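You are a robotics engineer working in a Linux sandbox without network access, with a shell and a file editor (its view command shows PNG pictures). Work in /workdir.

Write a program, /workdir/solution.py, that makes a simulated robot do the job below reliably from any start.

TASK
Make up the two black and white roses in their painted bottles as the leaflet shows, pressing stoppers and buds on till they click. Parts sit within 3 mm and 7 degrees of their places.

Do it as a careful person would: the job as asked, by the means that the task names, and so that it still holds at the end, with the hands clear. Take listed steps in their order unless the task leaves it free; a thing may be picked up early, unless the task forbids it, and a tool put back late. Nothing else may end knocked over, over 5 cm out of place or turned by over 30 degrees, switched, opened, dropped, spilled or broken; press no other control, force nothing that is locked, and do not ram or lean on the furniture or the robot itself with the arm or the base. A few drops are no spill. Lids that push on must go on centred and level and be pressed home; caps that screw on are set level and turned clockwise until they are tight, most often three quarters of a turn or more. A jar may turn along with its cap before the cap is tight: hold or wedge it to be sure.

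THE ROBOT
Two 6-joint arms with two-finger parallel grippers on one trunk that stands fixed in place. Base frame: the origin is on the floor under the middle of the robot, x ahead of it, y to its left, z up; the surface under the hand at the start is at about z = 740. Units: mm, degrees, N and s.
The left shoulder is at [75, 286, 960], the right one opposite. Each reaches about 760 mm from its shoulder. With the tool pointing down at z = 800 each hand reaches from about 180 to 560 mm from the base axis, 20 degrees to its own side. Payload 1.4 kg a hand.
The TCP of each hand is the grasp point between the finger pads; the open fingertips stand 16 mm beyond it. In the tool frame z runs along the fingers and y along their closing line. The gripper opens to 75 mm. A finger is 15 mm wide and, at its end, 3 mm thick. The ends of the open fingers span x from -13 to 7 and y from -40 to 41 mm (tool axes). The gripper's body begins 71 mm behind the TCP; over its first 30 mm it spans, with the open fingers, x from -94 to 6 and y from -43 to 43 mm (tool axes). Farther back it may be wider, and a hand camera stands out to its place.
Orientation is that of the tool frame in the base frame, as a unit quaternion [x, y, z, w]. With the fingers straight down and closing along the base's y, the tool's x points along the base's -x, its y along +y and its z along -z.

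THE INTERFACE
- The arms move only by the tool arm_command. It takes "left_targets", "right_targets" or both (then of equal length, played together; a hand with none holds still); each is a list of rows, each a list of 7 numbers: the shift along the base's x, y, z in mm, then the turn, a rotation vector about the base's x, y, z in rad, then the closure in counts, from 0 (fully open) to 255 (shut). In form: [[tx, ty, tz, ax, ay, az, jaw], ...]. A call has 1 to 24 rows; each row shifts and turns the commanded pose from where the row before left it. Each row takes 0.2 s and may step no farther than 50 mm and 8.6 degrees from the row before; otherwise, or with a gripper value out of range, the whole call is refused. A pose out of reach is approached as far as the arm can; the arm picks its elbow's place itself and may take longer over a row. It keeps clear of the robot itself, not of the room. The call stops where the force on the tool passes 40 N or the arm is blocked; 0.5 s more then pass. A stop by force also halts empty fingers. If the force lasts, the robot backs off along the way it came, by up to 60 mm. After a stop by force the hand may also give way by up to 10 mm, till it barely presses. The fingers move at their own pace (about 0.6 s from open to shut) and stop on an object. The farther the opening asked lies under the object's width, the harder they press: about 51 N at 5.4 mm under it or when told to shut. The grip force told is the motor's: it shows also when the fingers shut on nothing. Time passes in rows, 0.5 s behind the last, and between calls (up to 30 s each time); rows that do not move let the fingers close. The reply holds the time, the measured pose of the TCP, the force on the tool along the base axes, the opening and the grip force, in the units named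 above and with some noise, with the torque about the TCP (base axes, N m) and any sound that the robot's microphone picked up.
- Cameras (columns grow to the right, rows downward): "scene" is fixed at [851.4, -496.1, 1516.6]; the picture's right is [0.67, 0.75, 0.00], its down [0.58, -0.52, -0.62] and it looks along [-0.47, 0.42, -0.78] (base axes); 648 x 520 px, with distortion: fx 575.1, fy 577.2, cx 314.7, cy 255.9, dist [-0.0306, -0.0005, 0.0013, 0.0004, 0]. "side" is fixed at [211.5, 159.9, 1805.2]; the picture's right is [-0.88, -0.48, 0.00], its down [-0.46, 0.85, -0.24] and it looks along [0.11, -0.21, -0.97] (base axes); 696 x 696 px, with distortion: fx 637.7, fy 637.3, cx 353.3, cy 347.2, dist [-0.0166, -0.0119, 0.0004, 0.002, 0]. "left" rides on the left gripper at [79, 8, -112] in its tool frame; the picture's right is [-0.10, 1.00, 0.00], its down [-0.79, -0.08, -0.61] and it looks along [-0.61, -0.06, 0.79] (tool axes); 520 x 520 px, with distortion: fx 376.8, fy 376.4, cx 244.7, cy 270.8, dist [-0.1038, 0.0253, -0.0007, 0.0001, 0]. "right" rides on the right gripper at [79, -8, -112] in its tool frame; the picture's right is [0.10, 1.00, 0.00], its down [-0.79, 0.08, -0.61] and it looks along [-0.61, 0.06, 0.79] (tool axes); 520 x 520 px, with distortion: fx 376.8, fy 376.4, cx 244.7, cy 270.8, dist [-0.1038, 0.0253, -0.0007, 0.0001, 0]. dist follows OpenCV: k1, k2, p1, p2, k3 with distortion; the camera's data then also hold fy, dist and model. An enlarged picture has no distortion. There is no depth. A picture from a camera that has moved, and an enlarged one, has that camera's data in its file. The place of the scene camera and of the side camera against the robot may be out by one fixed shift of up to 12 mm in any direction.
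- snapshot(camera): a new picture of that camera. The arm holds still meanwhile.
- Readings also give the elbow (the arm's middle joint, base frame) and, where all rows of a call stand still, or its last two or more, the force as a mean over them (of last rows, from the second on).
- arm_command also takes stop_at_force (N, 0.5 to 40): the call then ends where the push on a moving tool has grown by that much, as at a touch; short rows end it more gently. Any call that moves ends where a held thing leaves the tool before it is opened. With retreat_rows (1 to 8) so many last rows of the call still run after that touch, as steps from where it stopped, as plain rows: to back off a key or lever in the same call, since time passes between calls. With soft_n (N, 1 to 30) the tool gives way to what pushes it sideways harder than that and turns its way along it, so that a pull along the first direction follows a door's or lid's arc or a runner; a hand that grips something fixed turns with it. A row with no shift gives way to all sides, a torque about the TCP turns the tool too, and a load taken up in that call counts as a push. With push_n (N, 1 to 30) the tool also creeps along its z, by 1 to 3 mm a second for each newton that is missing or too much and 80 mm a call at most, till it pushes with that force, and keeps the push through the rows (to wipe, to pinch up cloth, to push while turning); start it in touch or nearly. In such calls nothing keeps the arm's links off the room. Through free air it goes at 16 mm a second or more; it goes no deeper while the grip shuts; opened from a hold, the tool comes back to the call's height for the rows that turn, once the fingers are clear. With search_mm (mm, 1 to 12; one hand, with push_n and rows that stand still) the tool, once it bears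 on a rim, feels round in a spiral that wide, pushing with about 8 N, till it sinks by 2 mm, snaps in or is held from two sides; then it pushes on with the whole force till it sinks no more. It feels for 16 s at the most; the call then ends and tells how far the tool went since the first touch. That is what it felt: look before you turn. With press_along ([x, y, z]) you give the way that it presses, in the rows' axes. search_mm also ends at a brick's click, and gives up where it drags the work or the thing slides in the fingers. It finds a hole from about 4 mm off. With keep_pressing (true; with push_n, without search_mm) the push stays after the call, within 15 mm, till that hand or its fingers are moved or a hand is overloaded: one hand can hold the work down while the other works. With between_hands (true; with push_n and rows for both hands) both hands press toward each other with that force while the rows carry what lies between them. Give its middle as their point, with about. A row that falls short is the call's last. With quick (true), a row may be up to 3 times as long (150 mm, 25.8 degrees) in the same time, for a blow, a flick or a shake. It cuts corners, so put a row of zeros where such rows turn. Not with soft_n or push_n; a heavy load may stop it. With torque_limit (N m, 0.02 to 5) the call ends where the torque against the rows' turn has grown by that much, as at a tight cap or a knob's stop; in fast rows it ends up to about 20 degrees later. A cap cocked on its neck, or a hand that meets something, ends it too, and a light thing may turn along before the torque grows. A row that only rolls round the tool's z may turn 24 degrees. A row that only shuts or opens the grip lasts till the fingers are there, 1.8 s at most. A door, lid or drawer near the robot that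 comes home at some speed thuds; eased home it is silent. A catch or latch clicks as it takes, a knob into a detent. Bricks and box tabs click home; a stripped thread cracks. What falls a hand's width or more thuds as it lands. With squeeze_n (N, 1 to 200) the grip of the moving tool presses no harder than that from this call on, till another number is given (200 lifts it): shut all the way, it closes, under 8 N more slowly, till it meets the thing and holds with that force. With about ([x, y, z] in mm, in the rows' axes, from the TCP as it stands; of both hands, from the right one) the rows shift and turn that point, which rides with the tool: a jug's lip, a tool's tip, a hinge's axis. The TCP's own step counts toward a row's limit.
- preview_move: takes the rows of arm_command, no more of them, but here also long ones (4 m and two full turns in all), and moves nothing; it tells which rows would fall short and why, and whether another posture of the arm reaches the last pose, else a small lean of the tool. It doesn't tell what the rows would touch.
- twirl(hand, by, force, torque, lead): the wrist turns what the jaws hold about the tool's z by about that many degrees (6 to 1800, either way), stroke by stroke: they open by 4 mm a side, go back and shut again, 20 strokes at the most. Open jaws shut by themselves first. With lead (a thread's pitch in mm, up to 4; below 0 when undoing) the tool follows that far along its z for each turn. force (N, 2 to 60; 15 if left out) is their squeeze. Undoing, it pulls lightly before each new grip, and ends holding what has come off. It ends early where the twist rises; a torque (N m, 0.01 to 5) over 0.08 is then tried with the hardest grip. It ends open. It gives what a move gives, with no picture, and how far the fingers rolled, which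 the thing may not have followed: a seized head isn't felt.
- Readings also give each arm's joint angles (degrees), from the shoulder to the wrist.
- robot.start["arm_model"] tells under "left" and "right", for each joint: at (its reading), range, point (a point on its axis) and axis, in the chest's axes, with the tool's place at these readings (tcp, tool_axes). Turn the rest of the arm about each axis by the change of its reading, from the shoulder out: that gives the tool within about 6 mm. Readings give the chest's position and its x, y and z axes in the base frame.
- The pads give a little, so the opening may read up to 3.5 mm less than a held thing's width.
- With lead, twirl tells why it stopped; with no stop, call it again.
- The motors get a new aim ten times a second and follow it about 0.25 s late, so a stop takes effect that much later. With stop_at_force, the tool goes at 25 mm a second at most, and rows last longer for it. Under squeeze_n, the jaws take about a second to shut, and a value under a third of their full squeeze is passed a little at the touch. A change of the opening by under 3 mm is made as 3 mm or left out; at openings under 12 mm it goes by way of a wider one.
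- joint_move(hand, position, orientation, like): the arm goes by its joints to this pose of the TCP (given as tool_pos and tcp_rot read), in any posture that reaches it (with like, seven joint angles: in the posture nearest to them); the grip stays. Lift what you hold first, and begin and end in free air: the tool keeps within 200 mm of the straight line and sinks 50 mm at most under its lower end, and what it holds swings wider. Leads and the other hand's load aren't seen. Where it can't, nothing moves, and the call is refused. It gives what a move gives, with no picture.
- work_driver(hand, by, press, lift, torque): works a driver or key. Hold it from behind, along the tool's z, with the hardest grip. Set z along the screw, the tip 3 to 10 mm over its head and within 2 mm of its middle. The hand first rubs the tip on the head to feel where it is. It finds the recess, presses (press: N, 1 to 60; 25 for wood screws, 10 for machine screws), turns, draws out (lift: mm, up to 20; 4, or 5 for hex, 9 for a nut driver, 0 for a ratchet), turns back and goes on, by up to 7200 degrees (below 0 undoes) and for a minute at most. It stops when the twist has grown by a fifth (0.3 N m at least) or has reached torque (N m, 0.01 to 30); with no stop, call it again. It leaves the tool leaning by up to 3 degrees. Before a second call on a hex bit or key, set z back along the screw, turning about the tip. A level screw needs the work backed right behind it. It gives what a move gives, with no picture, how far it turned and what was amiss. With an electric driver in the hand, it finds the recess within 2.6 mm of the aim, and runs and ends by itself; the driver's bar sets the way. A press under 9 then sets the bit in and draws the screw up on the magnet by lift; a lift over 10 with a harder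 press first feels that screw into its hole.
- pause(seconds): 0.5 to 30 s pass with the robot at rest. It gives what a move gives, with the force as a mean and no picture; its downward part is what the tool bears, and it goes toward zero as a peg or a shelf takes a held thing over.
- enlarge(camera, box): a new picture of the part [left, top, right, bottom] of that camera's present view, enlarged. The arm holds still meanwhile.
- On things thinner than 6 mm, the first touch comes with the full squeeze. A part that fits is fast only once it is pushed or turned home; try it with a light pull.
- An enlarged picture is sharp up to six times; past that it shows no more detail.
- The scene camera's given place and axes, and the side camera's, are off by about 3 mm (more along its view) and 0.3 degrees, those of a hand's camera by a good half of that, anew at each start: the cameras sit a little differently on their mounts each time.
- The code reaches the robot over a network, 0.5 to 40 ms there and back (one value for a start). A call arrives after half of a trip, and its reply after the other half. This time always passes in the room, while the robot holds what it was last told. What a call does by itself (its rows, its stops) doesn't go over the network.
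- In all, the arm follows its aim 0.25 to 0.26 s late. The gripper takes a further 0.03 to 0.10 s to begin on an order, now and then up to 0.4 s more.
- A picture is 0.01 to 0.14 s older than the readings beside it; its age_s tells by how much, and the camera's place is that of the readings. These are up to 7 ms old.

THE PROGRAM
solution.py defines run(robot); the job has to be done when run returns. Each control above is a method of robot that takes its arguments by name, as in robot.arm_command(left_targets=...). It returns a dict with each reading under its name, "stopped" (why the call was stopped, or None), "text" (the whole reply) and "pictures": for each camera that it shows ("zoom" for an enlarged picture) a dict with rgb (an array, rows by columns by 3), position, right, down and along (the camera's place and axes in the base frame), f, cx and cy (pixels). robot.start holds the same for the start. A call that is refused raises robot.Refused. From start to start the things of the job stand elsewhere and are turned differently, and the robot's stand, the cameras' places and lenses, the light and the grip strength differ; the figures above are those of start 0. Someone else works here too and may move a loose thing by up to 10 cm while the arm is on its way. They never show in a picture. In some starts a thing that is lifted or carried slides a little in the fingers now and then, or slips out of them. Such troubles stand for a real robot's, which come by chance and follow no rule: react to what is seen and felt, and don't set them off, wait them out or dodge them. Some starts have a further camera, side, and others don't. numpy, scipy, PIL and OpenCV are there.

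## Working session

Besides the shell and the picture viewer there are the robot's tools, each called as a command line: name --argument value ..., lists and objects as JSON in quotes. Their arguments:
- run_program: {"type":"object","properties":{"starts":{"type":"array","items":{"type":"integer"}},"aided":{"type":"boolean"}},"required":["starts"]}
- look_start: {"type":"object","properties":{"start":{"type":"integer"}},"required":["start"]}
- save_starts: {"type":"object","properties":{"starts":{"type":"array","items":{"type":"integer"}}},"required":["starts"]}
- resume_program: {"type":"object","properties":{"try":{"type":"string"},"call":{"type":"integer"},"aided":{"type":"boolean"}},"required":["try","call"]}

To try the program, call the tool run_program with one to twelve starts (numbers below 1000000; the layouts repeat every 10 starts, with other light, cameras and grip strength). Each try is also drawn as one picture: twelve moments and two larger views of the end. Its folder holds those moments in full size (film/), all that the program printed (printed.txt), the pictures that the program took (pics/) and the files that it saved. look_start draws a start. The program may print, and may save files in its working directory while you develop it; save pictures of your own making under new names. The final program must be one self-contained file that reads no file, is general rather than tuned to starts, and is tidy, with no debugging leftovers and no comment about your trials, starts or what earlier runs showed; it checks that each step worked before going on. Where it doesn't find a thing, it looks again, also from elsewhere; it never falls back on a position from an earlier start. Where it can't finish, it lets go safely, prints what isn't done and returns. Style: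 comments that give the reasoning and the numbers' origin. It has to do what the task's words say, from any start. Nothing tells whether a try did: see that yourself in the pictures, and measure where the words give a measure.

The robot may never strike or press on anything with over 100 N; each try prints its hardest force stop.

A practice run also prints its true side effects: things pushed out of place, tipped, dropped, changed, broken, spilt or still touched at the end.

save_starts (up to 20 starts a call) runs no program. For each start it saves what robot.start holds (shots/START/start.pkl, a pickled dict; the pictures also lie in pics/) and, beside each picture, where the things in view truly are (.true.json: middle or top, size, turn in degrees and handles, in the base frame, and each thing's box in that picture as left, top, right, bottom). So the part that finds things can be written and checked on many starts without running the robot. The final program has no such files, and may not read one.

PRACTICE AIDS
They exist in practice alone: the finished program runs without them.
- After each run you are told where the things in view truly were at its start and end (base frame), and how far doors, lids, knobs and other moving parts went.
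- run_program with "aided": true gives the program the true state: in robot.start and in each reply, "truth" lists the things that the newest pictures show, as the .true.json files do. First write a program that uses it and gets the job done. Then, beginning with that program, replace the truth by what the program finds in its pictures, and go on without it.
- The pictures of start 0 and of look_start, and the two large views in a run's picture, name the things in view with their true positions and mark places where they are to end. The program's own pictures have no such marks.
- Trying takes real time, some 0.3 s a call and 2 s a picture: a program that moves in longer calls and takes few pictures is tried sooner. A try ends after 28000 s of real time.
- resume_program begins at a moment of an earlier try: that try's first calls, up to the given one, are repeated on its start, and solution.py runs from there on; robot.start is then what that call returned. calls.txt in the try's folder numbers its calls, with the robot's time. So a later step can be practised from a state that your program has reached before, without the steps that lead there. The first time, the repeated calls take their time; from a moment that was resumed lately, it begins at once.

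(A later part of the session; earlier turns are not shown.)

```bash
cd /workdir && ls src tmp runs && wc -l src/*
```

```text
runs:
002_start2
003_start0
004_start6
005_start6
006_start6
007_start1
007_start14
007_start6
008_start6
009_start6
010_start0
010_start6
011_start6
012_start6
013_start6
014_start1
015_start20
015_start21
015_start22
015_start23
015_start24
015_start25
015_start26
015_start27
015_start28
015_start29
016_start20
016_start21
016_start22
017_start26
018_start26

src:
a_geom.py
b_arm.py
c_move.py
d_solid.py
e_plan.py
f_calib.py
g_fit.py
h_kit.py
i_survey.py
j_bench.py
kin0.py
m_work.py

tmp:
a.png
b.png
ba.py
c.png
d.png
dev.py
e.png
e1.py
e2.py
e3.py
e4.py
e4run.py
e5.py
e6.py
e7.py
e8.py
e9.py
em.py
em2.py
env.py
fake.py
job6.pkl
lib.py
mont.py
ortho.py
ov.py
ramp.py
s.py
shapes_dev.py
spy.py
t.py
t2.py
  160 src/a_geom.py
  109 src/b_arm.py
  185 src/c_move.py
  113 src/d_solid.py
  104 src/e_plan.py
  135 src/f_calib.py
  185 src/g_fit.py
  135 src/h_kit.py
   52 src/i_survey.py
   56 src/j_bench.py
   37 src/kin0.py
  266 src/m_work.py
 1537 total
```

```bash
cd /workdir && cat src/a_geom.py src/b_arm.py src/c_move.py
```

```text
"""Make up the pair of bottle roses as the leaflet shows."""
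import itertools

import cv2
import numpy as np
from scipy.linalg import block_diag
from scipy.spatial import ConvexHull
from scipy.spatial.transform import Rotation

X, Y, Z = np.eye(3)


class Trouble(Exception):
    """A step did not work out; the message says what was seen or felt."""


# --------------------------------------------------------------------------------------
# Geometry.  Poses are 4 x 4 matrices in mm; angles are in degrees; arrays may be stacked.
# --------------------------------------------------------------------------------------

def norm(v):
    return np.linalg.norm(v, axis=-1)


def unit(v):
    v = np.asarray(v, float)
    return v / np.maximum(norm(v), 1e-12)[..., None]


def turn(rotvec):
    """Rotation matrices for rotation vectors given in degrees."""
    v = np.radians(np.asarray(rotvec, float))
    return Rotation.from_rotvec(v.reshape(-1, 3)).as_matrix().reshape(v.shape + (3,))


def about(axis, angle):
    return turn(np.asarray(angle, float)[..., None] * axis)


def turn_of(R):
    """Rotation vectors in degrees for rotation matrices."""
    return np.degrees(Rotation.from_matrix(R.reshape(-1, 3, 3)).as_rotvec()).reshape(R.shape[:-1])


def angle(a, b):
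    return np.degrees(np.arccos(np.clip((unit(a) * unit(b)).sum(-1), -1, 1)))


def pose(R=np.eye(3), p=(0, 0, 0)):
    R, p = np.asarray(R, float), np.asarray(p, float)
    T = np.zeros(np.broadcast_shapes(R.shape[:-2], p.shape[:-1]) + (4, 4))
    T[..., :3, :3], T[..., :3, 3], T[..., 3, 3] = R, p, 1
    return T


def inv(T):
    R = np.swapaxes(T[..., :3, :3], -1, -2)
    return pose(R, -(R @ T[..., :3, 3:])[..., 0])


def carry(T, points):
    """Points (n x 3, or one) taken through one pose or a stack of them."""
    points = np.asarray(points, float)
    if points.ndim == 1:
        return T[..., :3, :3] @ points + T[..., :3, 3]
    return points @ np.swapaxes(T[..., :3, :3], -1, -2) + T[..., None, :3, 3]


def nudged(T, step):
    """T shifted by step[:3] and turned about its own origin by step[3:], along world axes."""
    step = np.asarray(step, float)
    return pose(turn(step[..., 3:]) @ T[..., :3, :3], T[..., :3, 3] + step[..., :3])


def shifted(T, shift):
    return pose(T[..., :3, :3], T[..., :3, 3] + shift)


def step_to(A, B):
    """The step for which nudged(A, step) is B."""
    R = B[..., :3, :3] @ np.swapaxes(A[..., :3, :3], -1, -2)
    return np.concatenate([B[..., :3, 3] - A[..., :3, 3], turn_of(R)], -1)


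def swing(a, b):
    """The shortest rotation that takes direction a to direction b."""
    axis = np.cross(a, b)
    axis = np.where(norm(axis)[..., None] < 1e-9, np.cross(a, X + 0.37 * Y), axis)
    return turn(unit(axis) * angle(a, b)[..., None])


def grid(*axes):
    """All combinations of the given values, one flat array for each axis."""
    return [g.ravel() for g in np.meshgrid(*axes, indexing="ij")]


class View:
    """A picture without distortion, together with the pose of its camera."""

    def __init__(self, picture, T):
        self.K = np.array([[picture["f"], 0, picture["cx"]],
                           [0, picture.get("fy", picture["f"]), picture["cy"]], [0, 0, 1.0]])
        self.rgb = np.ascontiguousarray(picture["rgb"], np.uint8)
        if "dist" in picture:
            self.rgb = cv2.undistort(self.rgb, self.K, np.asarray(picture["dist"], float))
        self.T, self.f = T, self.K[0, 0]
        self.size = np.array(self.rgb.shape[1::-1])
        self.screens = []           # bodies of the robot that stand in this view
        self.doubt = 0.8            # mm that it may be off sideways, as calibration leaves it
        self.tensor = None

    @property
    def eye(self):
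        return self.T[:3, 3]

    def project(self, points):
        """Pixels and depths of world points."""
        p = (points - self.eye) @ self.T[:3, :3] @ self.K.T
        return p[..., :2] / np.maximum(p[..., 2:], 1.0), p[..., 2]

    def rays(self, pixels):
        ones = np.ones(np.shape(pixels)[:-1] + (1,))
        return np.concatenate([pixels, ones], -1) @ np.linalg.inv(self.K).T @ self.T[:3, :3].T

    def on_plane(self, pixels, z):
        rays = self.rays(pixels)
        return self.eye + rays * (z - self.eye[2]) / np.minimum(rays[..., 2:], -1e-6)

    def inside(self, pixels, margin=2):
        return ((pixels >= margin) & (pixels < self.size - 1 - margin)).all(-1)

    def cover(self, solids):
        """A mask of the pixels that the solids cover."""
        mask = np.zeros(self.rgb.shape[:2], np.uint8)
        for solid in solids:
            pixels, depth = self.project(solid.corners)
            if (depth > 5).sum() >= 3:
                outline = cv2.convexHull(np.clip(pixels[depth > 5], -1e4, 1e4).astype(np.float32))
                cv2.fillConvexPoly(mask, outline.round().astype(np.int32), 1)
        return mask

    def open_mask(self):
        """A mask of the pixels that are well clear of the robot."""
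        grow = 2 * int(self.f / 60) + 1
        return 1 - cv2.dilate(self.cover(self.screens), np.ones((grow, grow), np.uint8))


def camera_pose(picture):
    axes = np.array([picture["right"], picture["down"], picture["along"]]).T
    return pose(Rotation.from_matrix(axes).as_matrix(), picture["position"])


def sample(image, pixels):
    """Bilinear samples of an image at an array of pixels."""
    flat = np.asarray(pixels, np.float32).reshape(-1, 2)
    padded = np.concatenate([flat, np.zeros((-len(flat) % 256 or 256, 2), np.float32)])
    out = cv2.remap(image, padded.reshape(-1, 256, 2), None, cv2.INTER_LINEAR,
                    borderMode=cv2.BORDER_REPLICATE)
    return out.reshape((-1,) + image.shape[2:])[:len(flat)].reshape(pixels.shape[:-1] + image.shape[2:])


# --------------------------------------------------------------------------------------
# The arms.  Joint vectors hold the six real joints as they are read: base, shoulder,
# elbow, wrist pitch, wrist swing, roll.
# --------------------------------------------------------------------------------------

OPEN = 75.0                                 # the widest opening of the fingers
REAL_JOINTS = [0, 1, 3, 4, 5, 6]            # the third of the seven that are told is rigid
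FLIP = np.diag([-1.0, 1.0, -1.0])           # the tool's axes when it points straight down


class Chain:
    """Forward and inverse kinematics of one arm. The lengths are those of arm_model."""

    LINKS = np.array([264.0, 252.24, 74.0])     # upper arm, forearm, wrist
    KINK = 13.76                                # the forearm's chord rises 60 mm in 245 mm
    SHOULDER = 20.0                             # ahead of the base joint's axis
    TCP = np.array([-44.0, 0.0, -166.3])        # from where swing and roll axes cross

    def __init__(self, side, base=np.zeros(6), links=np.zeros(3)):
        self.side = side
        self.base = nudged(pose(p=[60, 300 * side, 960]), base)
        self.links = self.LINKS + links

    def frames(self, q):
        """The tool's pose, and for each joint a point on its axis and that axis."""
        q = np.moveaxis(np.asarray(q, float), -1, 0)
        yaw = self.base[:3, :3] @ about(Z, -self.side * q[0])
        shoulder = self.base[:3, 3] + self.SHOULDER * yaw[..., 0]
        elbow = shoulder + self.links[0] * (yaw @ about(Y, q[1]))[..., 2]
        wrist = elbow + self.links[1] * (yaw @ about(Y, q[1] + q[2] - 90 - self.KINK))[..., 0]
        pitch = yaw @ about(Y, q[1] + q[2] + q[3] - 180)
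        cross = wrist - self.links[2] * pitch[..., 2]
        R = pitch @ about(X, self.side * (q[4] - 90)) @ about(Z, self.side * q[5])
        points = [self.base[:3, 3] + 0 * shoulder, shoulder, elbow, wrist, cross, cross]
        axes = [-self.side * yaw[..., 2], yaw[..., 1], yaw[..., 1], yaw[..., 1],
                self.side * pitch[..., 0], self.side * R[..., 2]]
        return pose(R @ FLIP, cross + R @ self.TCP), np.stack(points, -2), np.stack(axes, -2)

    def forward(self, q):
        return self.frames(q)[0]

    def jacobian(self, q, point=None):
        """Shift of a point on the tool (the TCP if none) and turn, per degree of each joint."""
        T, points, axes = self.frames(q)
        point = T[:3, 3] if point is None else point
        return np.vstack([np.radians(np.cross(axes, point - points)).T, axes.T])

    def inverse(self, T):
        """Joints for tool poses, elbow up; NaN where the pose is too far away."""
        T = inv(self.base) @ T
        R = T[..., :3, :3] @ FLIP
        cross = T[..., :3, 3] - R @ self.TCP
        yaw = np.degrees(np.arctan2(cross[..., 1], cross[..., 0]))
        M = about(Z, -yaw) @ R
        pitch = np.arctan2(M[..., 0, 2], M[..., 2, 2])
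        upper, fore, wrist = self.links
        out = norm(cross[..., :2]) - self.SHOULDER + wrist * np.sin(pitch)
        up = cross[..., 2] + wrist * np.cos(pitch)
        with np.errstate(invalid="ignore"):
            bend = np.arccos((out ** 2 + up ** 2 - upper ** 2 - fore ** 2) / (2 * upper * fore))
        lean = np.degrees(np.arctan2(out, up) - np.arctan2(fore * np.sin(bend), upper + fore * np.cos(bend)))
        elbow = np.degrees(bend) + self.KINK
        return np.stack([-self.side * yaw, lean, elbow, np.degrees(pitch) + 180 - lean - elbow,
                         90 - self.side * np.degrees(np.arcsin(np.clip(M[..., 1, 2], -1, 1))),
                         self.side * np.degrees(np.arctan2(M[..., 1, 0], M[..., 1, 1]))], -1)


class Errors:
    """How the true arm differs from what its motors read. Each entry: usual value, spread."""

    PRIOR = {
        "zero": ([0] * 6, [1, 1, 1.5, 3, 3, 3]),                      # joint zeros, degrees
        "base": ([0] * 6, [7, 7, 4, 0.4, 0.6, 0.4]),                  # mm and degrees
        "links": ([0] * 3, [1.5] * 3),                                # mm
        "mount": ([0] * 6, [2, 2, 2, 0.25, 0.25, 0.25]),              # the camera on the hand
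        "sag": ([0, 0.11, -0.15, 0.8, 0.9, 0], [1e-3, 0.06, 0.08, 0.25, 0.5, 1e-3]),  # degrees per N m
        "gain": ([0, -0.55, 0, 0, 0, 0], [0.15, 0.3, 0.25, 0.3, 0.2, 0.05]),       # degrees per radian
        "play": ([0.17, 0.06, 0.04, 0.04, 0.07, 0.07], [0.03] * 6),   # half the backlash, degrees
    }
    MEAN, SPREAD = (np.concatenate(column).astype(float) for column in zip(*PRIOR.values()))
    MIDDLE = np.array([25, 20, 90, 60, 90, 0])
    MASSES = [1.5, 1.0, 0.45, 0.4, 0.8]         # kg, estimates for the links from the upper arm out

    def __init__(self, side, mount, values=MEAN):
        ends = np.cumsum([len(mean) for mean, _ in self.PRIOR.values()])
        self.zero, base, links, shift, self.sag, self.gain, self.play = np.split(values, ends[:-1])
        self.values, self.chain, self.mount = values, Chain(side, base, links), nudged(mount, shift)

    def bend(self, q, slack):
        """True minus read joint angles. slack tells to which side the backlash is taken up."""
        T, points, axes = self.chain.frames(q)
        middles = [(points[..., i, :] + points[..., i + 1, :]) / 2 for i in (1, 2, 3, 4)]
        middles.append(carry(T, [-35, 0, -100]))
        torque = np.zeros(np.shape(q))
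        for i, (middle, mass) in enumerate(zip(middles, self.MASSES)):
            lever = (middle[..., None, :] - points[..., :i + 2, :]) / 1000
            torque[..., :i + 2] += (np.cross(lever, -9.81 * mass * Z) * axes[..., :i + 2, :]).sum(-1)
        return self.zero + self.sag * torque + self.gain * np.radians(q - self.MIDDLE) - self.play * slack

    def tool(self, q, slack=0):
        return self.chain.forward(q + self.bend(q, slack))

    def joints(self, T, slack=0):
        """The readings at which the tool truly has the pose T."""
        true = self.chain.inverse(T)
        safe = np.nan_to_num(true)
        return true - self.bend(safe - self.bend(safe, slack), slack)


class Arm:
    """One arm: what it was told, what it reads, and where it truly is."""

    # A joint comes to rest this far behind its command (degrees), going down and going up, with
    # the hand 400 mm out; the shoulder's friction grows with each 100 mm more.
    LAG = np.array([[0.30, 1.30, 0.85, 0.60, 0.60, 0.55], [0.40, 0.95, 0.60, 0.55, 0.62, 0.58]])
    LAG_GROWTH = np.outer([0.3, 0.18], np.eye(6)[1])
    SLIP = np.array([0.15, 0.2, 0.4, 0.15, 0.06, 0.1])      # the scatter of one small step, degrees

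    def __init__(self, robot, name):
        self.robot, self.name = robot, name
        self.side = 1 if name == "left" else -1
        self.ideal = Chain(self.side)
        model = robot.start["arm_model"][name]
        self.limits = np.array(model["range"], float)[REAL_JOINTS]
        self.q = np.array(model["at"], float)[REAL_JOINTS]
        self.told, self.slack, self.jaw = self.q.copy(), np.zeros(6), 0
        self.held, self.clicked = None, False
        self.lens = robot.start["pictures"][name]
        self.given_mount = inv(self.ideal.forward(self.q)) @ camera_pose(self.lens)
        self.errors = Errors(self.side, self.given_mount)
        self.read(robot.start)

    def read(self, reply):
        """Take in a reply. Joints come in tenths of a degree; the tool's pose refines them."""
        coarse = np.array(reply[self.name + "_joint angles"], float)[REAL_JOINTS]
        tool = pose(Rotation.from_quat(reply[self.name + "_tcp_rot"]).as_matrix(), reply[self.name + "_tool_pos"])
        noise = np.array([0.1] * 3 + [0.04] * 3 + [0.03] * 6)
        rows = np.vstack([self.ideal.jacobian(coarse), np.eye(6)]) / noise[:, None]
        misfit = np.r_[step_to(self.ideal.forward(coarse), tool), np.zeros(6)] / noise
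        q = coarse + np.linalg.lstsq(rows, misfit, rcond=None)[0]
        self.slack = np.clip(self.slack + (q - self.q) / np.maximum(self.errors.play, 0.02), -1, 1)
        self.q = q
        self.gap = reply[self.name + "_finger_gap"]
        self.grip = reply[self.name + "_finger_force"]
        self.force = np.array(reply[self.name + "_contact_force"], float)

    @property
    def tool(self):
        return self.errors.tool(self.q, self.slack)

    def play(self, path, rest=0, pace=1.0, **options):
        """Command the joints along a path, then stand still for so many rows. False if cut short."""
        joints = [self.told]
        for q in path:
            ends = self.ideal.forward(np.linspace(joints[-1], q, 9))
            steps = step_to(ends[:-1], ends[1:])
            # A row may step 50 mm and 8.6 degrees; stay well under both.
            count = len(steps) * max(norm(steps[:, :3]).max() / 42, norm(steps[:, 3:]).max() / 7.5) / pace
            joints.extend(np.linspace(joints[-1], q, max(1, int(np.ceil(count))) + 1)[1:])
        joints = np.array(joints + [joints[-1]] * rest)
        poses = self.ideal.forward(joints)
        steps = step_to(poses[:-1], poses[1:])
        rows = [[*map(float, s[:3]), *map(float, np.radians(s[3:])), int(self.jaw)] for s in steps]
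        self.clicked = False
        for first in range(0, len(rows), 24):
            reply = self.robot.arm_command(**{self.name + "_targets": rows[first:first + 24]}, **options)
            self.read(reply)
            self.told = joints[min(first + 24, len(rows))]
            self.clicked |= "click" in reply["text"]
            if reply["stopped"] or "out of reach" in reply["text"]:
                self.take_up()
                return False
        return True

    def take_up(self):
        """A call that ends early leaves the command somewhere unknown. Set it to where the arm is."""
        self.told = self.centred()
        T = self.ideal.forward(self.told)
        try:
            self.read(self.robot.joint_move(hand=self.name, position=T[:3, 3].tolist(),
                                            orientation=Rotation.from_matrix(T[:3, :3]).as_quat().tolist(),
                                            like=np.insert(self.told, 2, 0).tolist()))
        except self.robot.Refused:
            pass

    def set_gap(self, gap, rest=4, **options):
        self.jaw = int(round(255 * (1 - np.clip(gap, 0, OPEN) / OPEN)))
        self.play([], rest, **options)

    def lags(self, q):
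        out = norm(self.ideal.forward(q)[..., :2, 3] - self.ideal.base[:2, 3])
        return self.LAG + self.LAG_GROWTH * (out[..., None, None] - 400) / 100

    def centred(self):
        """The command that leaves every joint in the middle of its friction band."""
        down, up = self.lags(self.q)
        return self.q + (up - down) / 2

    def go(self, path, rest=4, **options):
        """Run along the waypoints, each commanded far enough ahead, and come to rest at the last."""
        path = np.array(path)
        ways, lags = np.clip(np.diff(path, axis=0, prepend=[self.q]) / 0.1, -1, 1), self.lags(path)
        leads = ways * np.where(ways > 0, lags[:, 1], lags[:, 0])
        return self.play([self.q + leads[0], *(path + leads)], rest, **options)

    def line_to(self, goal, start=None, spacing=8.0):
        """The postures along the straight line of the tool to the goal."""
        start = self.tool if start is None else start
        step = step_to(start, goal)
        count = int(max(norm(step[:3]) / spacing, norm(step[3:]) / 3)) + 1
        poses = nudged(start, np.linspace(0, 1, count + 1)[1:, None] * step)
        rough = self.errors.joints(poses)
        return self.errors.joints(poses, np.sign(np.nan_to_num(rough[-1] - self.q)))

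    def glide(self, goal, rest=3, spacing=8.0, **options):
        """Move the tool straight to the goal, at most so many mm a row."""
        path = self.line_to(goal, spacing=spacing)
        if np.isnan(path).any():
            raise Trouble("the %s arm cannot reach that far" % self.name)
        return self.go(path, rest, **options)

    def settle(self, goal, point, within, turned_within=(2.5, 2.5, 2.5), way_on=Z, tries=14):
        """Work the tool toward the goal till a point on it is within so many mm along x, y and z.

        The joints stick and slip, so small steps are made by short pulses of the command, and the
        friction that each joint meets here is learnt on the way. The wrist steps most finely and
        makes up for the rest. A miss along way_on counts as a miss in height only.
        """
        scale = np.diag(1 / np.r_[np.ones(3) * within, turned_within])
        scale[:2, 2] = -scale[:2, :2] @ way_on[:2] / way_on[2]
        middle, band = self.centred(), np.tile(self.lags(self.q).mean(0), (2, 1))
        choices = np.array(list(itertools.product((0, 1), repeat=6)))[1:]
        luck = np.random.default_rng(0).normal(size=(100, 1, 6))
        for _ in range(tries):
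            tool, start = self.tool, self.q
            miss = scale @ np.r_[carry(goal, point) - carry(tool, point), step_to(tool, goal)[3:]]
            if max(norm(miss[:2]), np.abs(miss[2:]).max()) < 1:
                return True
            # Among all sets of joints, move the one that is likeliest to end within the bounds.
            weight = np.array([1, 1, 1, 1.6, 1.6, 1.6])
            effect = self.errors.chain.jacobian(start + self.errors.bend(start, 0), carry(tool, point))
            effect, miss = scale @ effect * weight[:, None], miss * weight
            steps = np.linalg.pinv(effect * choices[:, None]) @ miss * choices
            made = steps + luck * (self.SLIP + 0.1 * np.abs(steps)) * choices
            left = miss - made @ effect.T
            want = steps[np.argmax((1 / (1 + norm(left[..., :2]) ** 6 + (left[..., 2:] ** 6).sum(-1))).mean(0))]
            way = np.sign(want)
            sides = (way > 0).astype(int), np.arange(6)
            middle = np.where(way, self.centred(), middle)
            push = want + way * band[sides]
            # The motors' lag passes on little more than half of a pulse that lasts one row.
            short = np.abs(want) < 0.35
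            rows = [middle + np.where(short, 0, push * share) for share in (0.6, 1)] if not short.all() else []
            self.play(rows + [middle + np.where(short, 1.8 * push, push), middle + want], 1)
            band[sides] += 0.7 * np.clip((want - (self.q - start)) * way, -0.2, np.where(short, 0.2, 0.5))
            middle = np.where(way, self.centred(), middle)
        return False

    def solids(self):
        tool = self.tool
        return [solid.at(tool) for solid in finger_solids(self.gap) + HAND_SOLIDS]

    def vantages(self, targets, distances, rng):
        """Random postures that put each target into the upper part of the camera's picture, clear
        of the fingers. Returns them (NaN if out of reach) and the camera's poses."""
        count, mount = len(targets), self.errors.mount
        along = unit(rng.normal(size=(count, 3)))
        along[:, 2] = -np.abs(along[:, 2])
        in_camera = np.c_[rng.uniform(-0.3, 0.3, count), rng.uniform(-0.48, -0.22, count), np.ones(count)]
        R = turn(along * rng.uniform(-180, 180, (count, 1))) @ swing(in_camera @ mount[:3, :3].T, along)
        eyes = targets - along * rng.uniform(*distances, (count, 1))
        T = pose(R, eyes - R @ mount[:3, 3])
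        return self.errors.joints(T), T @ mount

    def look(self, point=None, width=None):
        """A picture from the hand's camera: all of it, or so many mm wide round a point."""
        T = self.tool @ self.errors.mount
        if point is None:
            picture = self.robot.snapshot(camera=self.name)["pictures"][self.name]
        else:
            lens, seen = self.lens, carry(inv(T), point)
            flat = seen[:2] / seen[2]
            middle = lens["f"] * flat * (1 + lens["dist"][0] * flat @ flat) + [lens["cx"], lens["cy"]]
            size = np.array(lens["rgb"].shape[1::-1])
            # Past six times an enlargement shows no more detail.
            half = int(np.clip(lens["f"] * width / seen[2] / 2, size.min() / 12, size.min() / 2 - 2))
            middle = np.clip(middle, half, size - half - 1).astype(int)
            corners = [int(c) for c in (*(middle - half), *(middle + half))]
            picture = self.robot.enlarge(camera=self.name, box=corners)["pictures"]["zoom"]
        view = View(picture, T)
        view.arm, view.q, view.slack, view.screens = self, self.q, self.slack, self.solids()
        return view
```

```bash
cd /workdir && cat src/d_solid.py src/e_plan.py src/f_calib.py
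```

```text
# --------------------------------------------------------------------------------------
# Solids, for keeping clear of things and for knowing what hides what.
# --------------------------------------------------------------------------------------

class Solid:
    """A convex solid, held as its corners and its bounding planes."""

    def __init__(self, corners, planes=None):
        self.corners = np.asarray(corners, float)
        if planes is None:
            planes = ConvexHull(self.corners).equations
            planes = planes[np.unique(planes.round(3), axis=0, return_index=True)[1]]
        self.planes = planes
        self.low, self.high = self.corners.min(0), self.corners.max(0)

    def at(self, T):
        return Solid(carry(T, self.corners), self.planes @ inv(T))

    def distance(self, points):
        """Signed distance; beside an edge it is on the short side, which is the safe one."""
        return (points @ self.planes[:, :3].T + self.planes[:, 3]).max(-1)

    def hides(self, eye, points, margin=0.0):
        """Which lines of sight pass through the solid, grown by the margin."""
        start = self.planes[:, :3] @ eye + self.planes[:, 3] - margin
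        slope = (points - eye) @ self.planes[:, :3].T
        cut = -start / np.where(np.abs(slope) < 1e-9, 1e-9, slope)
        enter = np.where(slope < -1e-9, cut, 0).max(-1)
        leave = np.where(slope >= -1e-9, cut, 1).min(-1)
        return np.maximum(enter, 0) < np.minimum(leave, 1)


def box(xs, ys, zs):
    return Solid(list(itertools.product(xs, ys, zs)))


def ring(radius, z, count=12, centre=(0, 0)):
    around = np.linspace(0, 2 * np.pi, count, endpoint=False)
    return np.c_[centre[0] + radius * np.cos(around), centre[1] + radius * np.sin(around), np.full(count, z)]


def turned(profile, centre=(0, 0), count=12):
    """The convex solid of revolution round z through the (radius, z) pairs."""
    return Solid(np.vstack([ring(r, z, count, centre) for r, z in profile]))


def clearance(solids, points, radii, far=30.0):
    """The least gap (up to far) between any solid and spheres; points: (..., spheres, 3)."""
    flat = points.reshape(-1, 3)
    reach = np.broadcast_to(radii, points.shape[:-1]).ravel()
    gap = np.full(len(flat), far)
    if len(flat):
        x, y, z = np.ascontiguousarray(flat.T)
        pad = far + np.max(radii)
        low, high = flat.min(0) - pad, flat.max(0) + pad
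        for solid in solids:
            if (solid.low > high).any() or (solid.high < low).any():
                continue
            a, b = solid.low - pad, solid.high + pad
            near = np.flatnonzero((z < b[2]) & (z > a[2]) & (y > a[1]) & (y < b[1]) & (x > a[0]) & (x < b[0]))
            gap[near] = np.minimum(gap[near], solid.distance(flat[near]) - reach[near])
    return gap.reshape(points.shape[:-1]).min(-1)


# The gripper in its tool frame, measured in the other hand's pictures. A finger is a
# triangle with a straight edge on the camera's side, and it thickens toward its root.
TIP = 16.0
FINGER_DEPTH = [0, 32, 57, 75, 84]                  # from the tip
FINGER_THICK = [2.2, 7.4, 17, 24, 24]
FINGER_BACK = [-5.5, -35, -60, -94, -94]            # x of the slanted edge
FINGER_FRONT = 6.0


def finger_solids(gap):
    out = []
    for side in (1, -1):
        cuts = [[(x, side * (gap / 2 + y), TIP - d) for x in (back, FINGER_FRONT) for y in (0, thick)]
                for d, thick, back in zip(FINGER_DEPTH, FINGER_THICK, FINGER_BACK)]
        out += [Solid(cuts[0] + cuts[1]), Solid(cuts[1] + cuts[2]), Solid(cuts[2] + cuts[3] + cuts[4])]
    return out


HAND_SOLIDS = [box((-96, 8), (-45, 45), (-97, -66)), turned([(32, -95), (32, -215)], (-44, 0))]


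def hand_spheres(gap, side):
    """Spheres (x, y, z, radius) that fill the fingers, the gripper's body and its camera."""
    out = []
    for depth in (1.2, 4, 8, 13, 19, 26, 34, 43, 53, 64, 75):
        r = np.interp(depth, FINGER_DEPTH, FINGER_THICK) / 2 + 0.02 * depth
        back = np.interp(depth, FINGER_DEPTH, FINGER_BACK)
        for x in np.linspace(back + 0.8 * r, FINGER_FRONT - 0.8 * r, 3 if depth < 10 else 5):
            out += [(x, s * (gap / 2 + r), TIP - depth, r) for s in (1, -1)]
    out += [(x, y, -82, 19) for x in (-81, -56, -32, -7) for y in (-30, 0, 30)]
    out += [(-44, 0, z, 34) for z in (-110, -140, -170)] + [(-82, 0, -105, 18)]
    out += [(x, 4 * side, -128, 14) for x in (5, 30, 55)] + [(88, 8 * side, -123, 30)]
    return np.array(out, float)


def link_spheres(chain, q):
    """Centres (..., n, 3) and radii of spheres round the upper arm, forearm and wrist."""
    _, points, axes = chain.frames(q)
    shoulder, elbow, wrist, cross = (points[..., i, :] for i in (1, 2, 3, 4))
    centres = [shoulder + (elbow - shoulder) * 0.8]
    centres += [elbow + (wrist - elbow) * t for t in np.linspace(0, 1, 6)]
    centres += [(wrist + cross) / 2, cross + 45 * chain.side * axes[..., 4, :]]
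    return np.stack(centres, -2), np.array([42, 62, 58, 52, 48, 45, 45, 48, 42.0])


# The robot's own shelf, post and shoulders, with the room that its controller demands round them.
TRUNK = [box((-70, 178), (-410, 410), (830, 905)), box((-70, 115), (-95, 95), (0, 840)),
         turned([(42, 890), (42, 1900)], (-30, 0)), *(turned([(85, 890), (85, 1020)], (65, y)) for y in (300, -300))]

# --------------------------------------------------------------------------------------
# Free space and paths.
# --------------------------------------------------------------------------------------

class Space:
    """What one arm, with a given opening and load, has to keep clear of."""

    SPARE = 3.0         # degrees kept from the joints' ends: a command runs ahead of its joint

    def __init__(self, arm, solids, other=None, gap=None, load=None, others_way=()):
        self.arm, self.solids = arm, TRUNK + list(solids)
        self.hand = hand_spheres(arm.gap if gap is None else gap, arm.side)
        if load is not None:
            self.hand = np.vstack([self.hand, np.c_[load, np.full(len(load), 1.0)]])
        self.other = None
        if other is not None:
            postures = np.array([other.q, *others_way])
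            centres, sizes = Space(other, []).spheres(postures)
            self.other = centres.reshape(-1, 3), np.tile(sizes, len(postures))

    def spheres(self, q):
        errors = self.arm.errors
        true = q + errors.bend(q, 0)
        links, radii = link_spheres(errors.chain, true)
        hand = carry(errors.chain.forward(true), self.hand[:, :3])
        return np.concatenate([hand, links], -2), np.r_[self.hand[:, 3], radii]

    def within_limits(self, q):
        low, high = self.arm.limits.T
        with np.errstate(invalid="ignore"):
            # With the elbow nearly straight, small moves of the tool need big ones of the joints.
            return ((q > low + self.SPARE) & (q < high - self.SPARE)).all(-1) & (q[..., 2] > 40)

    def gaps(self, q, far=30.0):
        """The clearance in each of the postures q (n x 6); -99 where the joints cannot go."""
        out = np.full(len(q), -99.0)
        valid = np.flatnonzero(self.within_limits(q))
        for rows in np.array_split(valid, len(valid) // 400 + 1) if len(valid) else []:
            points, radii = self.spheres(q[rows])
            out[rows] = clearance(self.solids, points, radii, far)
            if self.other is not None:
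                out[rows] = np.minimum(out[rows], self.gaps_to_other(points, radii))
        return out

    def gaps_to_other(self, points, radii):
        centres, sizes = self.other
        near = ((centres > points.min((0, 1)) - 150) & (centres < points.max((0, 1)) + 150)).all(1)
        if not near.any():
            return np.inf
        # The controller demands some 30 mm more between the arms than these spheres need, so every
        # other sphere will do.
        points, radii = points[:, ::-2], radii[::-2]
        centres, sizes = centres[near][::-2], sizes[near][::-2]
        square = (points ** 2).sum(-1)[..., None] + (centres ** 2).sum(-1) - 2 * points @ centres.T
        return (np.sqrt(np.maximum(square, 0)) - sizes - radii[:, None]).min((1, 2)) - 35

    def line(self, a, b):
        """Postures from a to b, so close together that no point of the hand moves over some 10 mm."""
        sweep = np.abs(b - a) @ [8, 8, 7, 4, 3, 2]
        return np.linspace(a, b, int(sweep / 14) + 2)

    def path(self, goal, margin=14.0):
        """Waypoints to the goal: a straight line of the joints if that is free, else two random trees."""
        start = self.arm.q
        low, high = self.arm.limits.T
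        start = np.clip(start, low + self.SPARE + 0.1, high - self.SPARE - 0.1)
        start[2] = max(start[2], 40.1)
        ends = np.array([start, goal])
        end_gaps = self.gaps(ends)

        def free_part(a, b):
            """The free postures from a toward b. Near its ends a path may be as tight as they are."""
            line = self.line(a, b)
            away = np.abs(line[:, None] - ends) @ [8, 8, 7, 4, 3, 2]
            need = np.minimum(margin, (end_gaps - 0.5 + 0.1 * away).min(1))
            blocked = np.flatnonzero(self.gaps(line, margin + 1) < need)
            return (line, True) if not len(blocked) else (line[:blocked[0]], False)

        if end_gaps[1] < -50:
            raise Trouble("the %s arm cannot reach that far" % self.arm.name)
        if free_part(start, goal)[1]:
            return [goal]
        rng = np.random.default_rng(0)
        trees = [[[start]], [[goal]]]
        for count in range(600):
            own, far = trees[count % 2], trees[1 - count % 2]
            aim = start + (goal - start) * rng.uniform() + rng.normal([0, -10, -8, 5, 0, 0], [18, 15, 18, 20, 20, 25])
            branch = min(own, key=lambda b: norm(b[-1] - aim))
            line, _ = free_part(branch[-1], aim)
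            if len(line) < 5:
                continue
            own.append(branch + [line[-3]])
            match = min(far, key=lambda b: norm(b[-1] - own[-1][-1]))
            if free_part(own[-1][-1], match[-1])[1]:
                way = own[-1] + match[::-1]
                way = way[::-1] if count % 2 else way
                short = [0]
                while short[-1] < len(way) - 1:
                    i = short[-1]
                    short.append(next(j for j in range(len(way) - 1, i, -1) if j == i + 1 or free_part(way[i], way[j])[1]))
                return [way[i] for i in short[1:]]
        raise Trouble("no free path for the %s arm" % self.arm.name)


# --------------------------------------------------------------------------------------
# Calibration. The hands truly lie millimetres and degrees from where they are read, but the
# difference is a smooth function of the joints (see Errors). It is found by following
# features of the bench through the hands' pictures.
# --------------------------------------------------------------------------------------

BASE_TOP = 777.0


def feature_tracks(views):
    """Features seen in three views or more, as arrays of view, track and pixel."""
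    sift = cv2.SIFT_create(700, contrastThreshold=0.012, enable_precise_upscale=True)
    found = []
    for view in views:
        keys, codes = sift.detectAndCompute(cv2.cvtColor(view.rgb, cv2.COLOR_RGB2GRAY), view.open_mask())
        pixels = np.array([key.pt for key in keys]).reshape(-1, 2)
        spots = view.on_plane(pixels, 760)
        keep = (spots[:, 0] > 230) & (spots[:, 0] < 1000) & (np.abs(spots[:, 1]) < 700)
        codes = np.zeros((0, 128), np.float32) if codes is None else codes[keep]
        found.append((pixels[keep], np.sqrt(codes / codes.sum(1, keepdims=True)), spots[keep, :2]))
    parent = {}

    def root(node):
        while parent.setdefault(node, node) != node:
            node = parent[node]
        return node

    for i, j in itertools.combinations(range(len(views)), 2):
        (pa, ca, sa), (pb, cb, sb) = found[i], found[j]
        if min(len(pa), len(pb)) < 14:
            continue
        # Uncalibrated, the two rays of one feature meet the bench some centimetres apart.
        apart = (sa ** 2).sum(1)[:, None] + (sb ** 2).sum(1) - 2 * sa @ sb.T
        like = np.where(apart < 130 ** 2, ca @ cb.T, 0)
        best, (second, first) = like.argmax(1), np.partition(like, -2, axis=1)[:, -2:].T
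        good = (1 - first < 0.55 * (1 - second)) & (first > 0.87) & (like.argmax(0)[best] == np.arange(len(pa)))
        pairs = np.flatnonzero(good)
        if len(pairs) >= 14:
            _, agree = cv2.findFundamentalMat(pa[pairs], pb[best[pairs]], cv2.FM_RANSAC, 1.0, 0.99, 500)
            if agree is not None and agree.sum() >= 12:
                for a in pairs[agree.ravel() > 0]:
                    parent[root((i, a))] = root((j, best[a]))
    tracks = {}
    for node in list(parent):
        tracks.setdefault(root(node), []).append(node)
    tracks = [t for t in tracks.values() if len(t) >= 3 and len({v for v, _ in t}) == len(t)]
    if len(tracks) < 100:
        raise Trouble("too few features of the bench to calibrate the arms")
    rows = [(v, k, *found[v][0][n]) for k, track in enumerate(tracks) for v, n in track]
    rows = np.array(rows)
    return rows[:, 0].astype(int), rows[:, 1].astype(int), rows[:, 2:]


def flat_patch(points, slope, tolerance, within):
    """The biggest set of points on one plane of about that slope (degrees); its mask and normal."""
    rng = np.random.default_rng(0)
    a, b, c = points[rng.integers(len(points), size=(3, 1500))]
    normals = unit(np.cross(b - a, c - a))
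    normals *= np.where(normals[:, 2:] < 0, -1, 1)
    on = np.abs(normals @ points.T - (normals * a).sum(1)[:, None]) < tolerance
    on &= (np.abs(angle(normals, Z) - slope) < within)[:, None] & (norm(normals) > 0.5)[:, None]
    on = on[on.sum(1).argmax()]
    if on.sum() < 12:
        return on, None
    normal = np.linalg.svd(points[on] - points[on].mean(0), full_matrices=False)[2][2]
    return on, normal * np.sign(normal[2])


def adjust(arms, views, tracks):
    """Bundle adjustment of the cameras' poses, tied to the arms' models. Returns the features' places."""
    which, track, pixels = tracks
    count, size = len(views), len(Errors.MEAN)
    T = np.array([view.T for view in views])
    K = np.array([view.K for view in views])[which]
    spots = np.array([views[v].on_plane(p, 765) for v, p in zip(which, pixels)])
    points = np.array([np.median(spots[track == k], 0) for k in range(track.max() + 1)])
    unmodelled = np.array([0.35] * 3 + [0.06] * 3)      # what the model leaves over: mm, degrees
    marble = np.zeros(len(points), bool)
    for step in range(32):
        offset = points[track] - T[which, :3, 3]
        seen = np.einsum("nij,nkj,nk->ni", K, T[which, :3, :3], offset)
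        depth = np.maximum(seen[:, 2:], 30)
        misfit = seen[:, :2] / depth - pixels
        by_point = (K[:, :2] - (seen[:, :2] / depth)[..., None] * Z) @ np.swapaxes(T[which, :3, :3], 1, 2)
        by_point /= depth[..., None]
        by_camera = np.concatenate([-by_point, np.radians(np.cross(by_point, offset[:, None]))], 2)
        # Wrong matches fade out as the scale of the robust weight shrinks to the pixel noise.
        weight = 1 / (1 + (misfit ** 2).sum(1) / max(0.6, 30 * 0.7 ** step) ** 2) / 0.5 ** 2
        by_both = np.concatenate([by_camera, by_point], 2)
        blocks = np.einsum("n,nki,nkj->nij", weight, by_both, by_both)
        pulls = np.einsum("n,nki,nk->ni", weight, by_both, misfit)
        own, pull = np.zeros((count, 6, 6)), np.zeros((count, 6))
        firm, drag = np.tile(1e-4 * np.eye(3), (len(points), 1, 1)), np.zeros((len(points), 3))
        link = np.zeros((len(points), count, 6, 3))
        np.add.at(own, which, blocks[:, :6, :6])
        np.add.at(pull, which, pulls[:, :6])
        np.add.at(firm, track, blocks[:, 6:, 6:])
        np.add.at(drag, track, pulls[:, 6:])
        if step in (16, 22):
            # The arms alone do not tell what is level. The veined top of the base does.
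            near = (np.abs(points - [420, 0, BASE_TOP]) < [110, 170, 12]).all(1)
            marble[near] = flat_patch(points[near], 0, 0.6, 4)[0]
        firm[marble, 2, 2] += 1 / 0.4 ** 2
        drag[marble, 2] += (points[marble, 2] - BASE_TOP) / 0.4 ** 2
        link[track, which] = blocks[:, :6, 6:]
        link, soft = link.reshape(len(points), -1, 3), np.linalg.inv(firm)
        H, g = np.zeros((6 * count + 2 * size,) * 2), np.zeros(6 * count + 2 * size)
        H[:6 * count, :6 * count] = block_diag(*own) - np.tensordot(link @ soft, link, ([0, 2], [0, 2]))
        g[:6 * count] = pull.ravel() - np.einsum("pij,pj->i", link @ soft, drag)
        for n, arm in enumerate(arms):
            mine = [i for i, view in enumerate(views) if view.arm is arm]
            q, slack = (np.array([getattr(views[i], name) for i in mine]) for name in ("q", "slack"))
            trials = arm.errors.values + np.vstack([np.zeros(size), 0.01 * np.eye(size)])
            models = [Errors(arm.side, arm.given_mount, values) for values in trials]
            gaps = np.array([step_to(m.tool(q, slack) @ m.mount, T[mine]) / unmodelled for m in models])
            rows = np.zeros((6 * len(mine) + size, len(g)))
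            columns = 6 * count + n * size + np.arange(size)
            rows[:-size, columns] = (gaps[1:] - gaps[0]).reshape(size, -1).T / 0.01
            rows[np.arange(6 * len(mine)), (6 * np.array(mine)[:, None] + np.arange(6)).ravel()] = \
                np.tile(1 / unmodelled, len(mine))
            rows[-size:, columns] = np.diag(1 / Errors.SPREAD)
            H += rows.T @ rows
            g += rows.T @ np.r_[gaps[0].ravel(), (arm.errors.values - Errors.MEAN) / Errors.SPREAD]
        change = -np.linalg.solve(H, g)
        T = nudged(T, change[:6 * count].reshape(-1, 6))
        points -= np.einsum("pij,pj->pi", soft, drag + change[:6 * count] @ link)
        for arm, part in zip(arms, change[6 * count:].reshape(2, size)):
            arm.errors = Errors(arm.side, arm.given_mount, arm.errors.values + part)
    for view, placed in zip(views, T):
        view.screens = [solid.at(placed @ inv(view.T)) for solid in view.screens]
        view.T = placed
    sound = np.bincount(track[norm(misfit) < 1], minlength=len(points)) >= 3
    return points[sound & (np.trace(soft, axis1=1, axis2=2) < 3.0 ** 2)]
```

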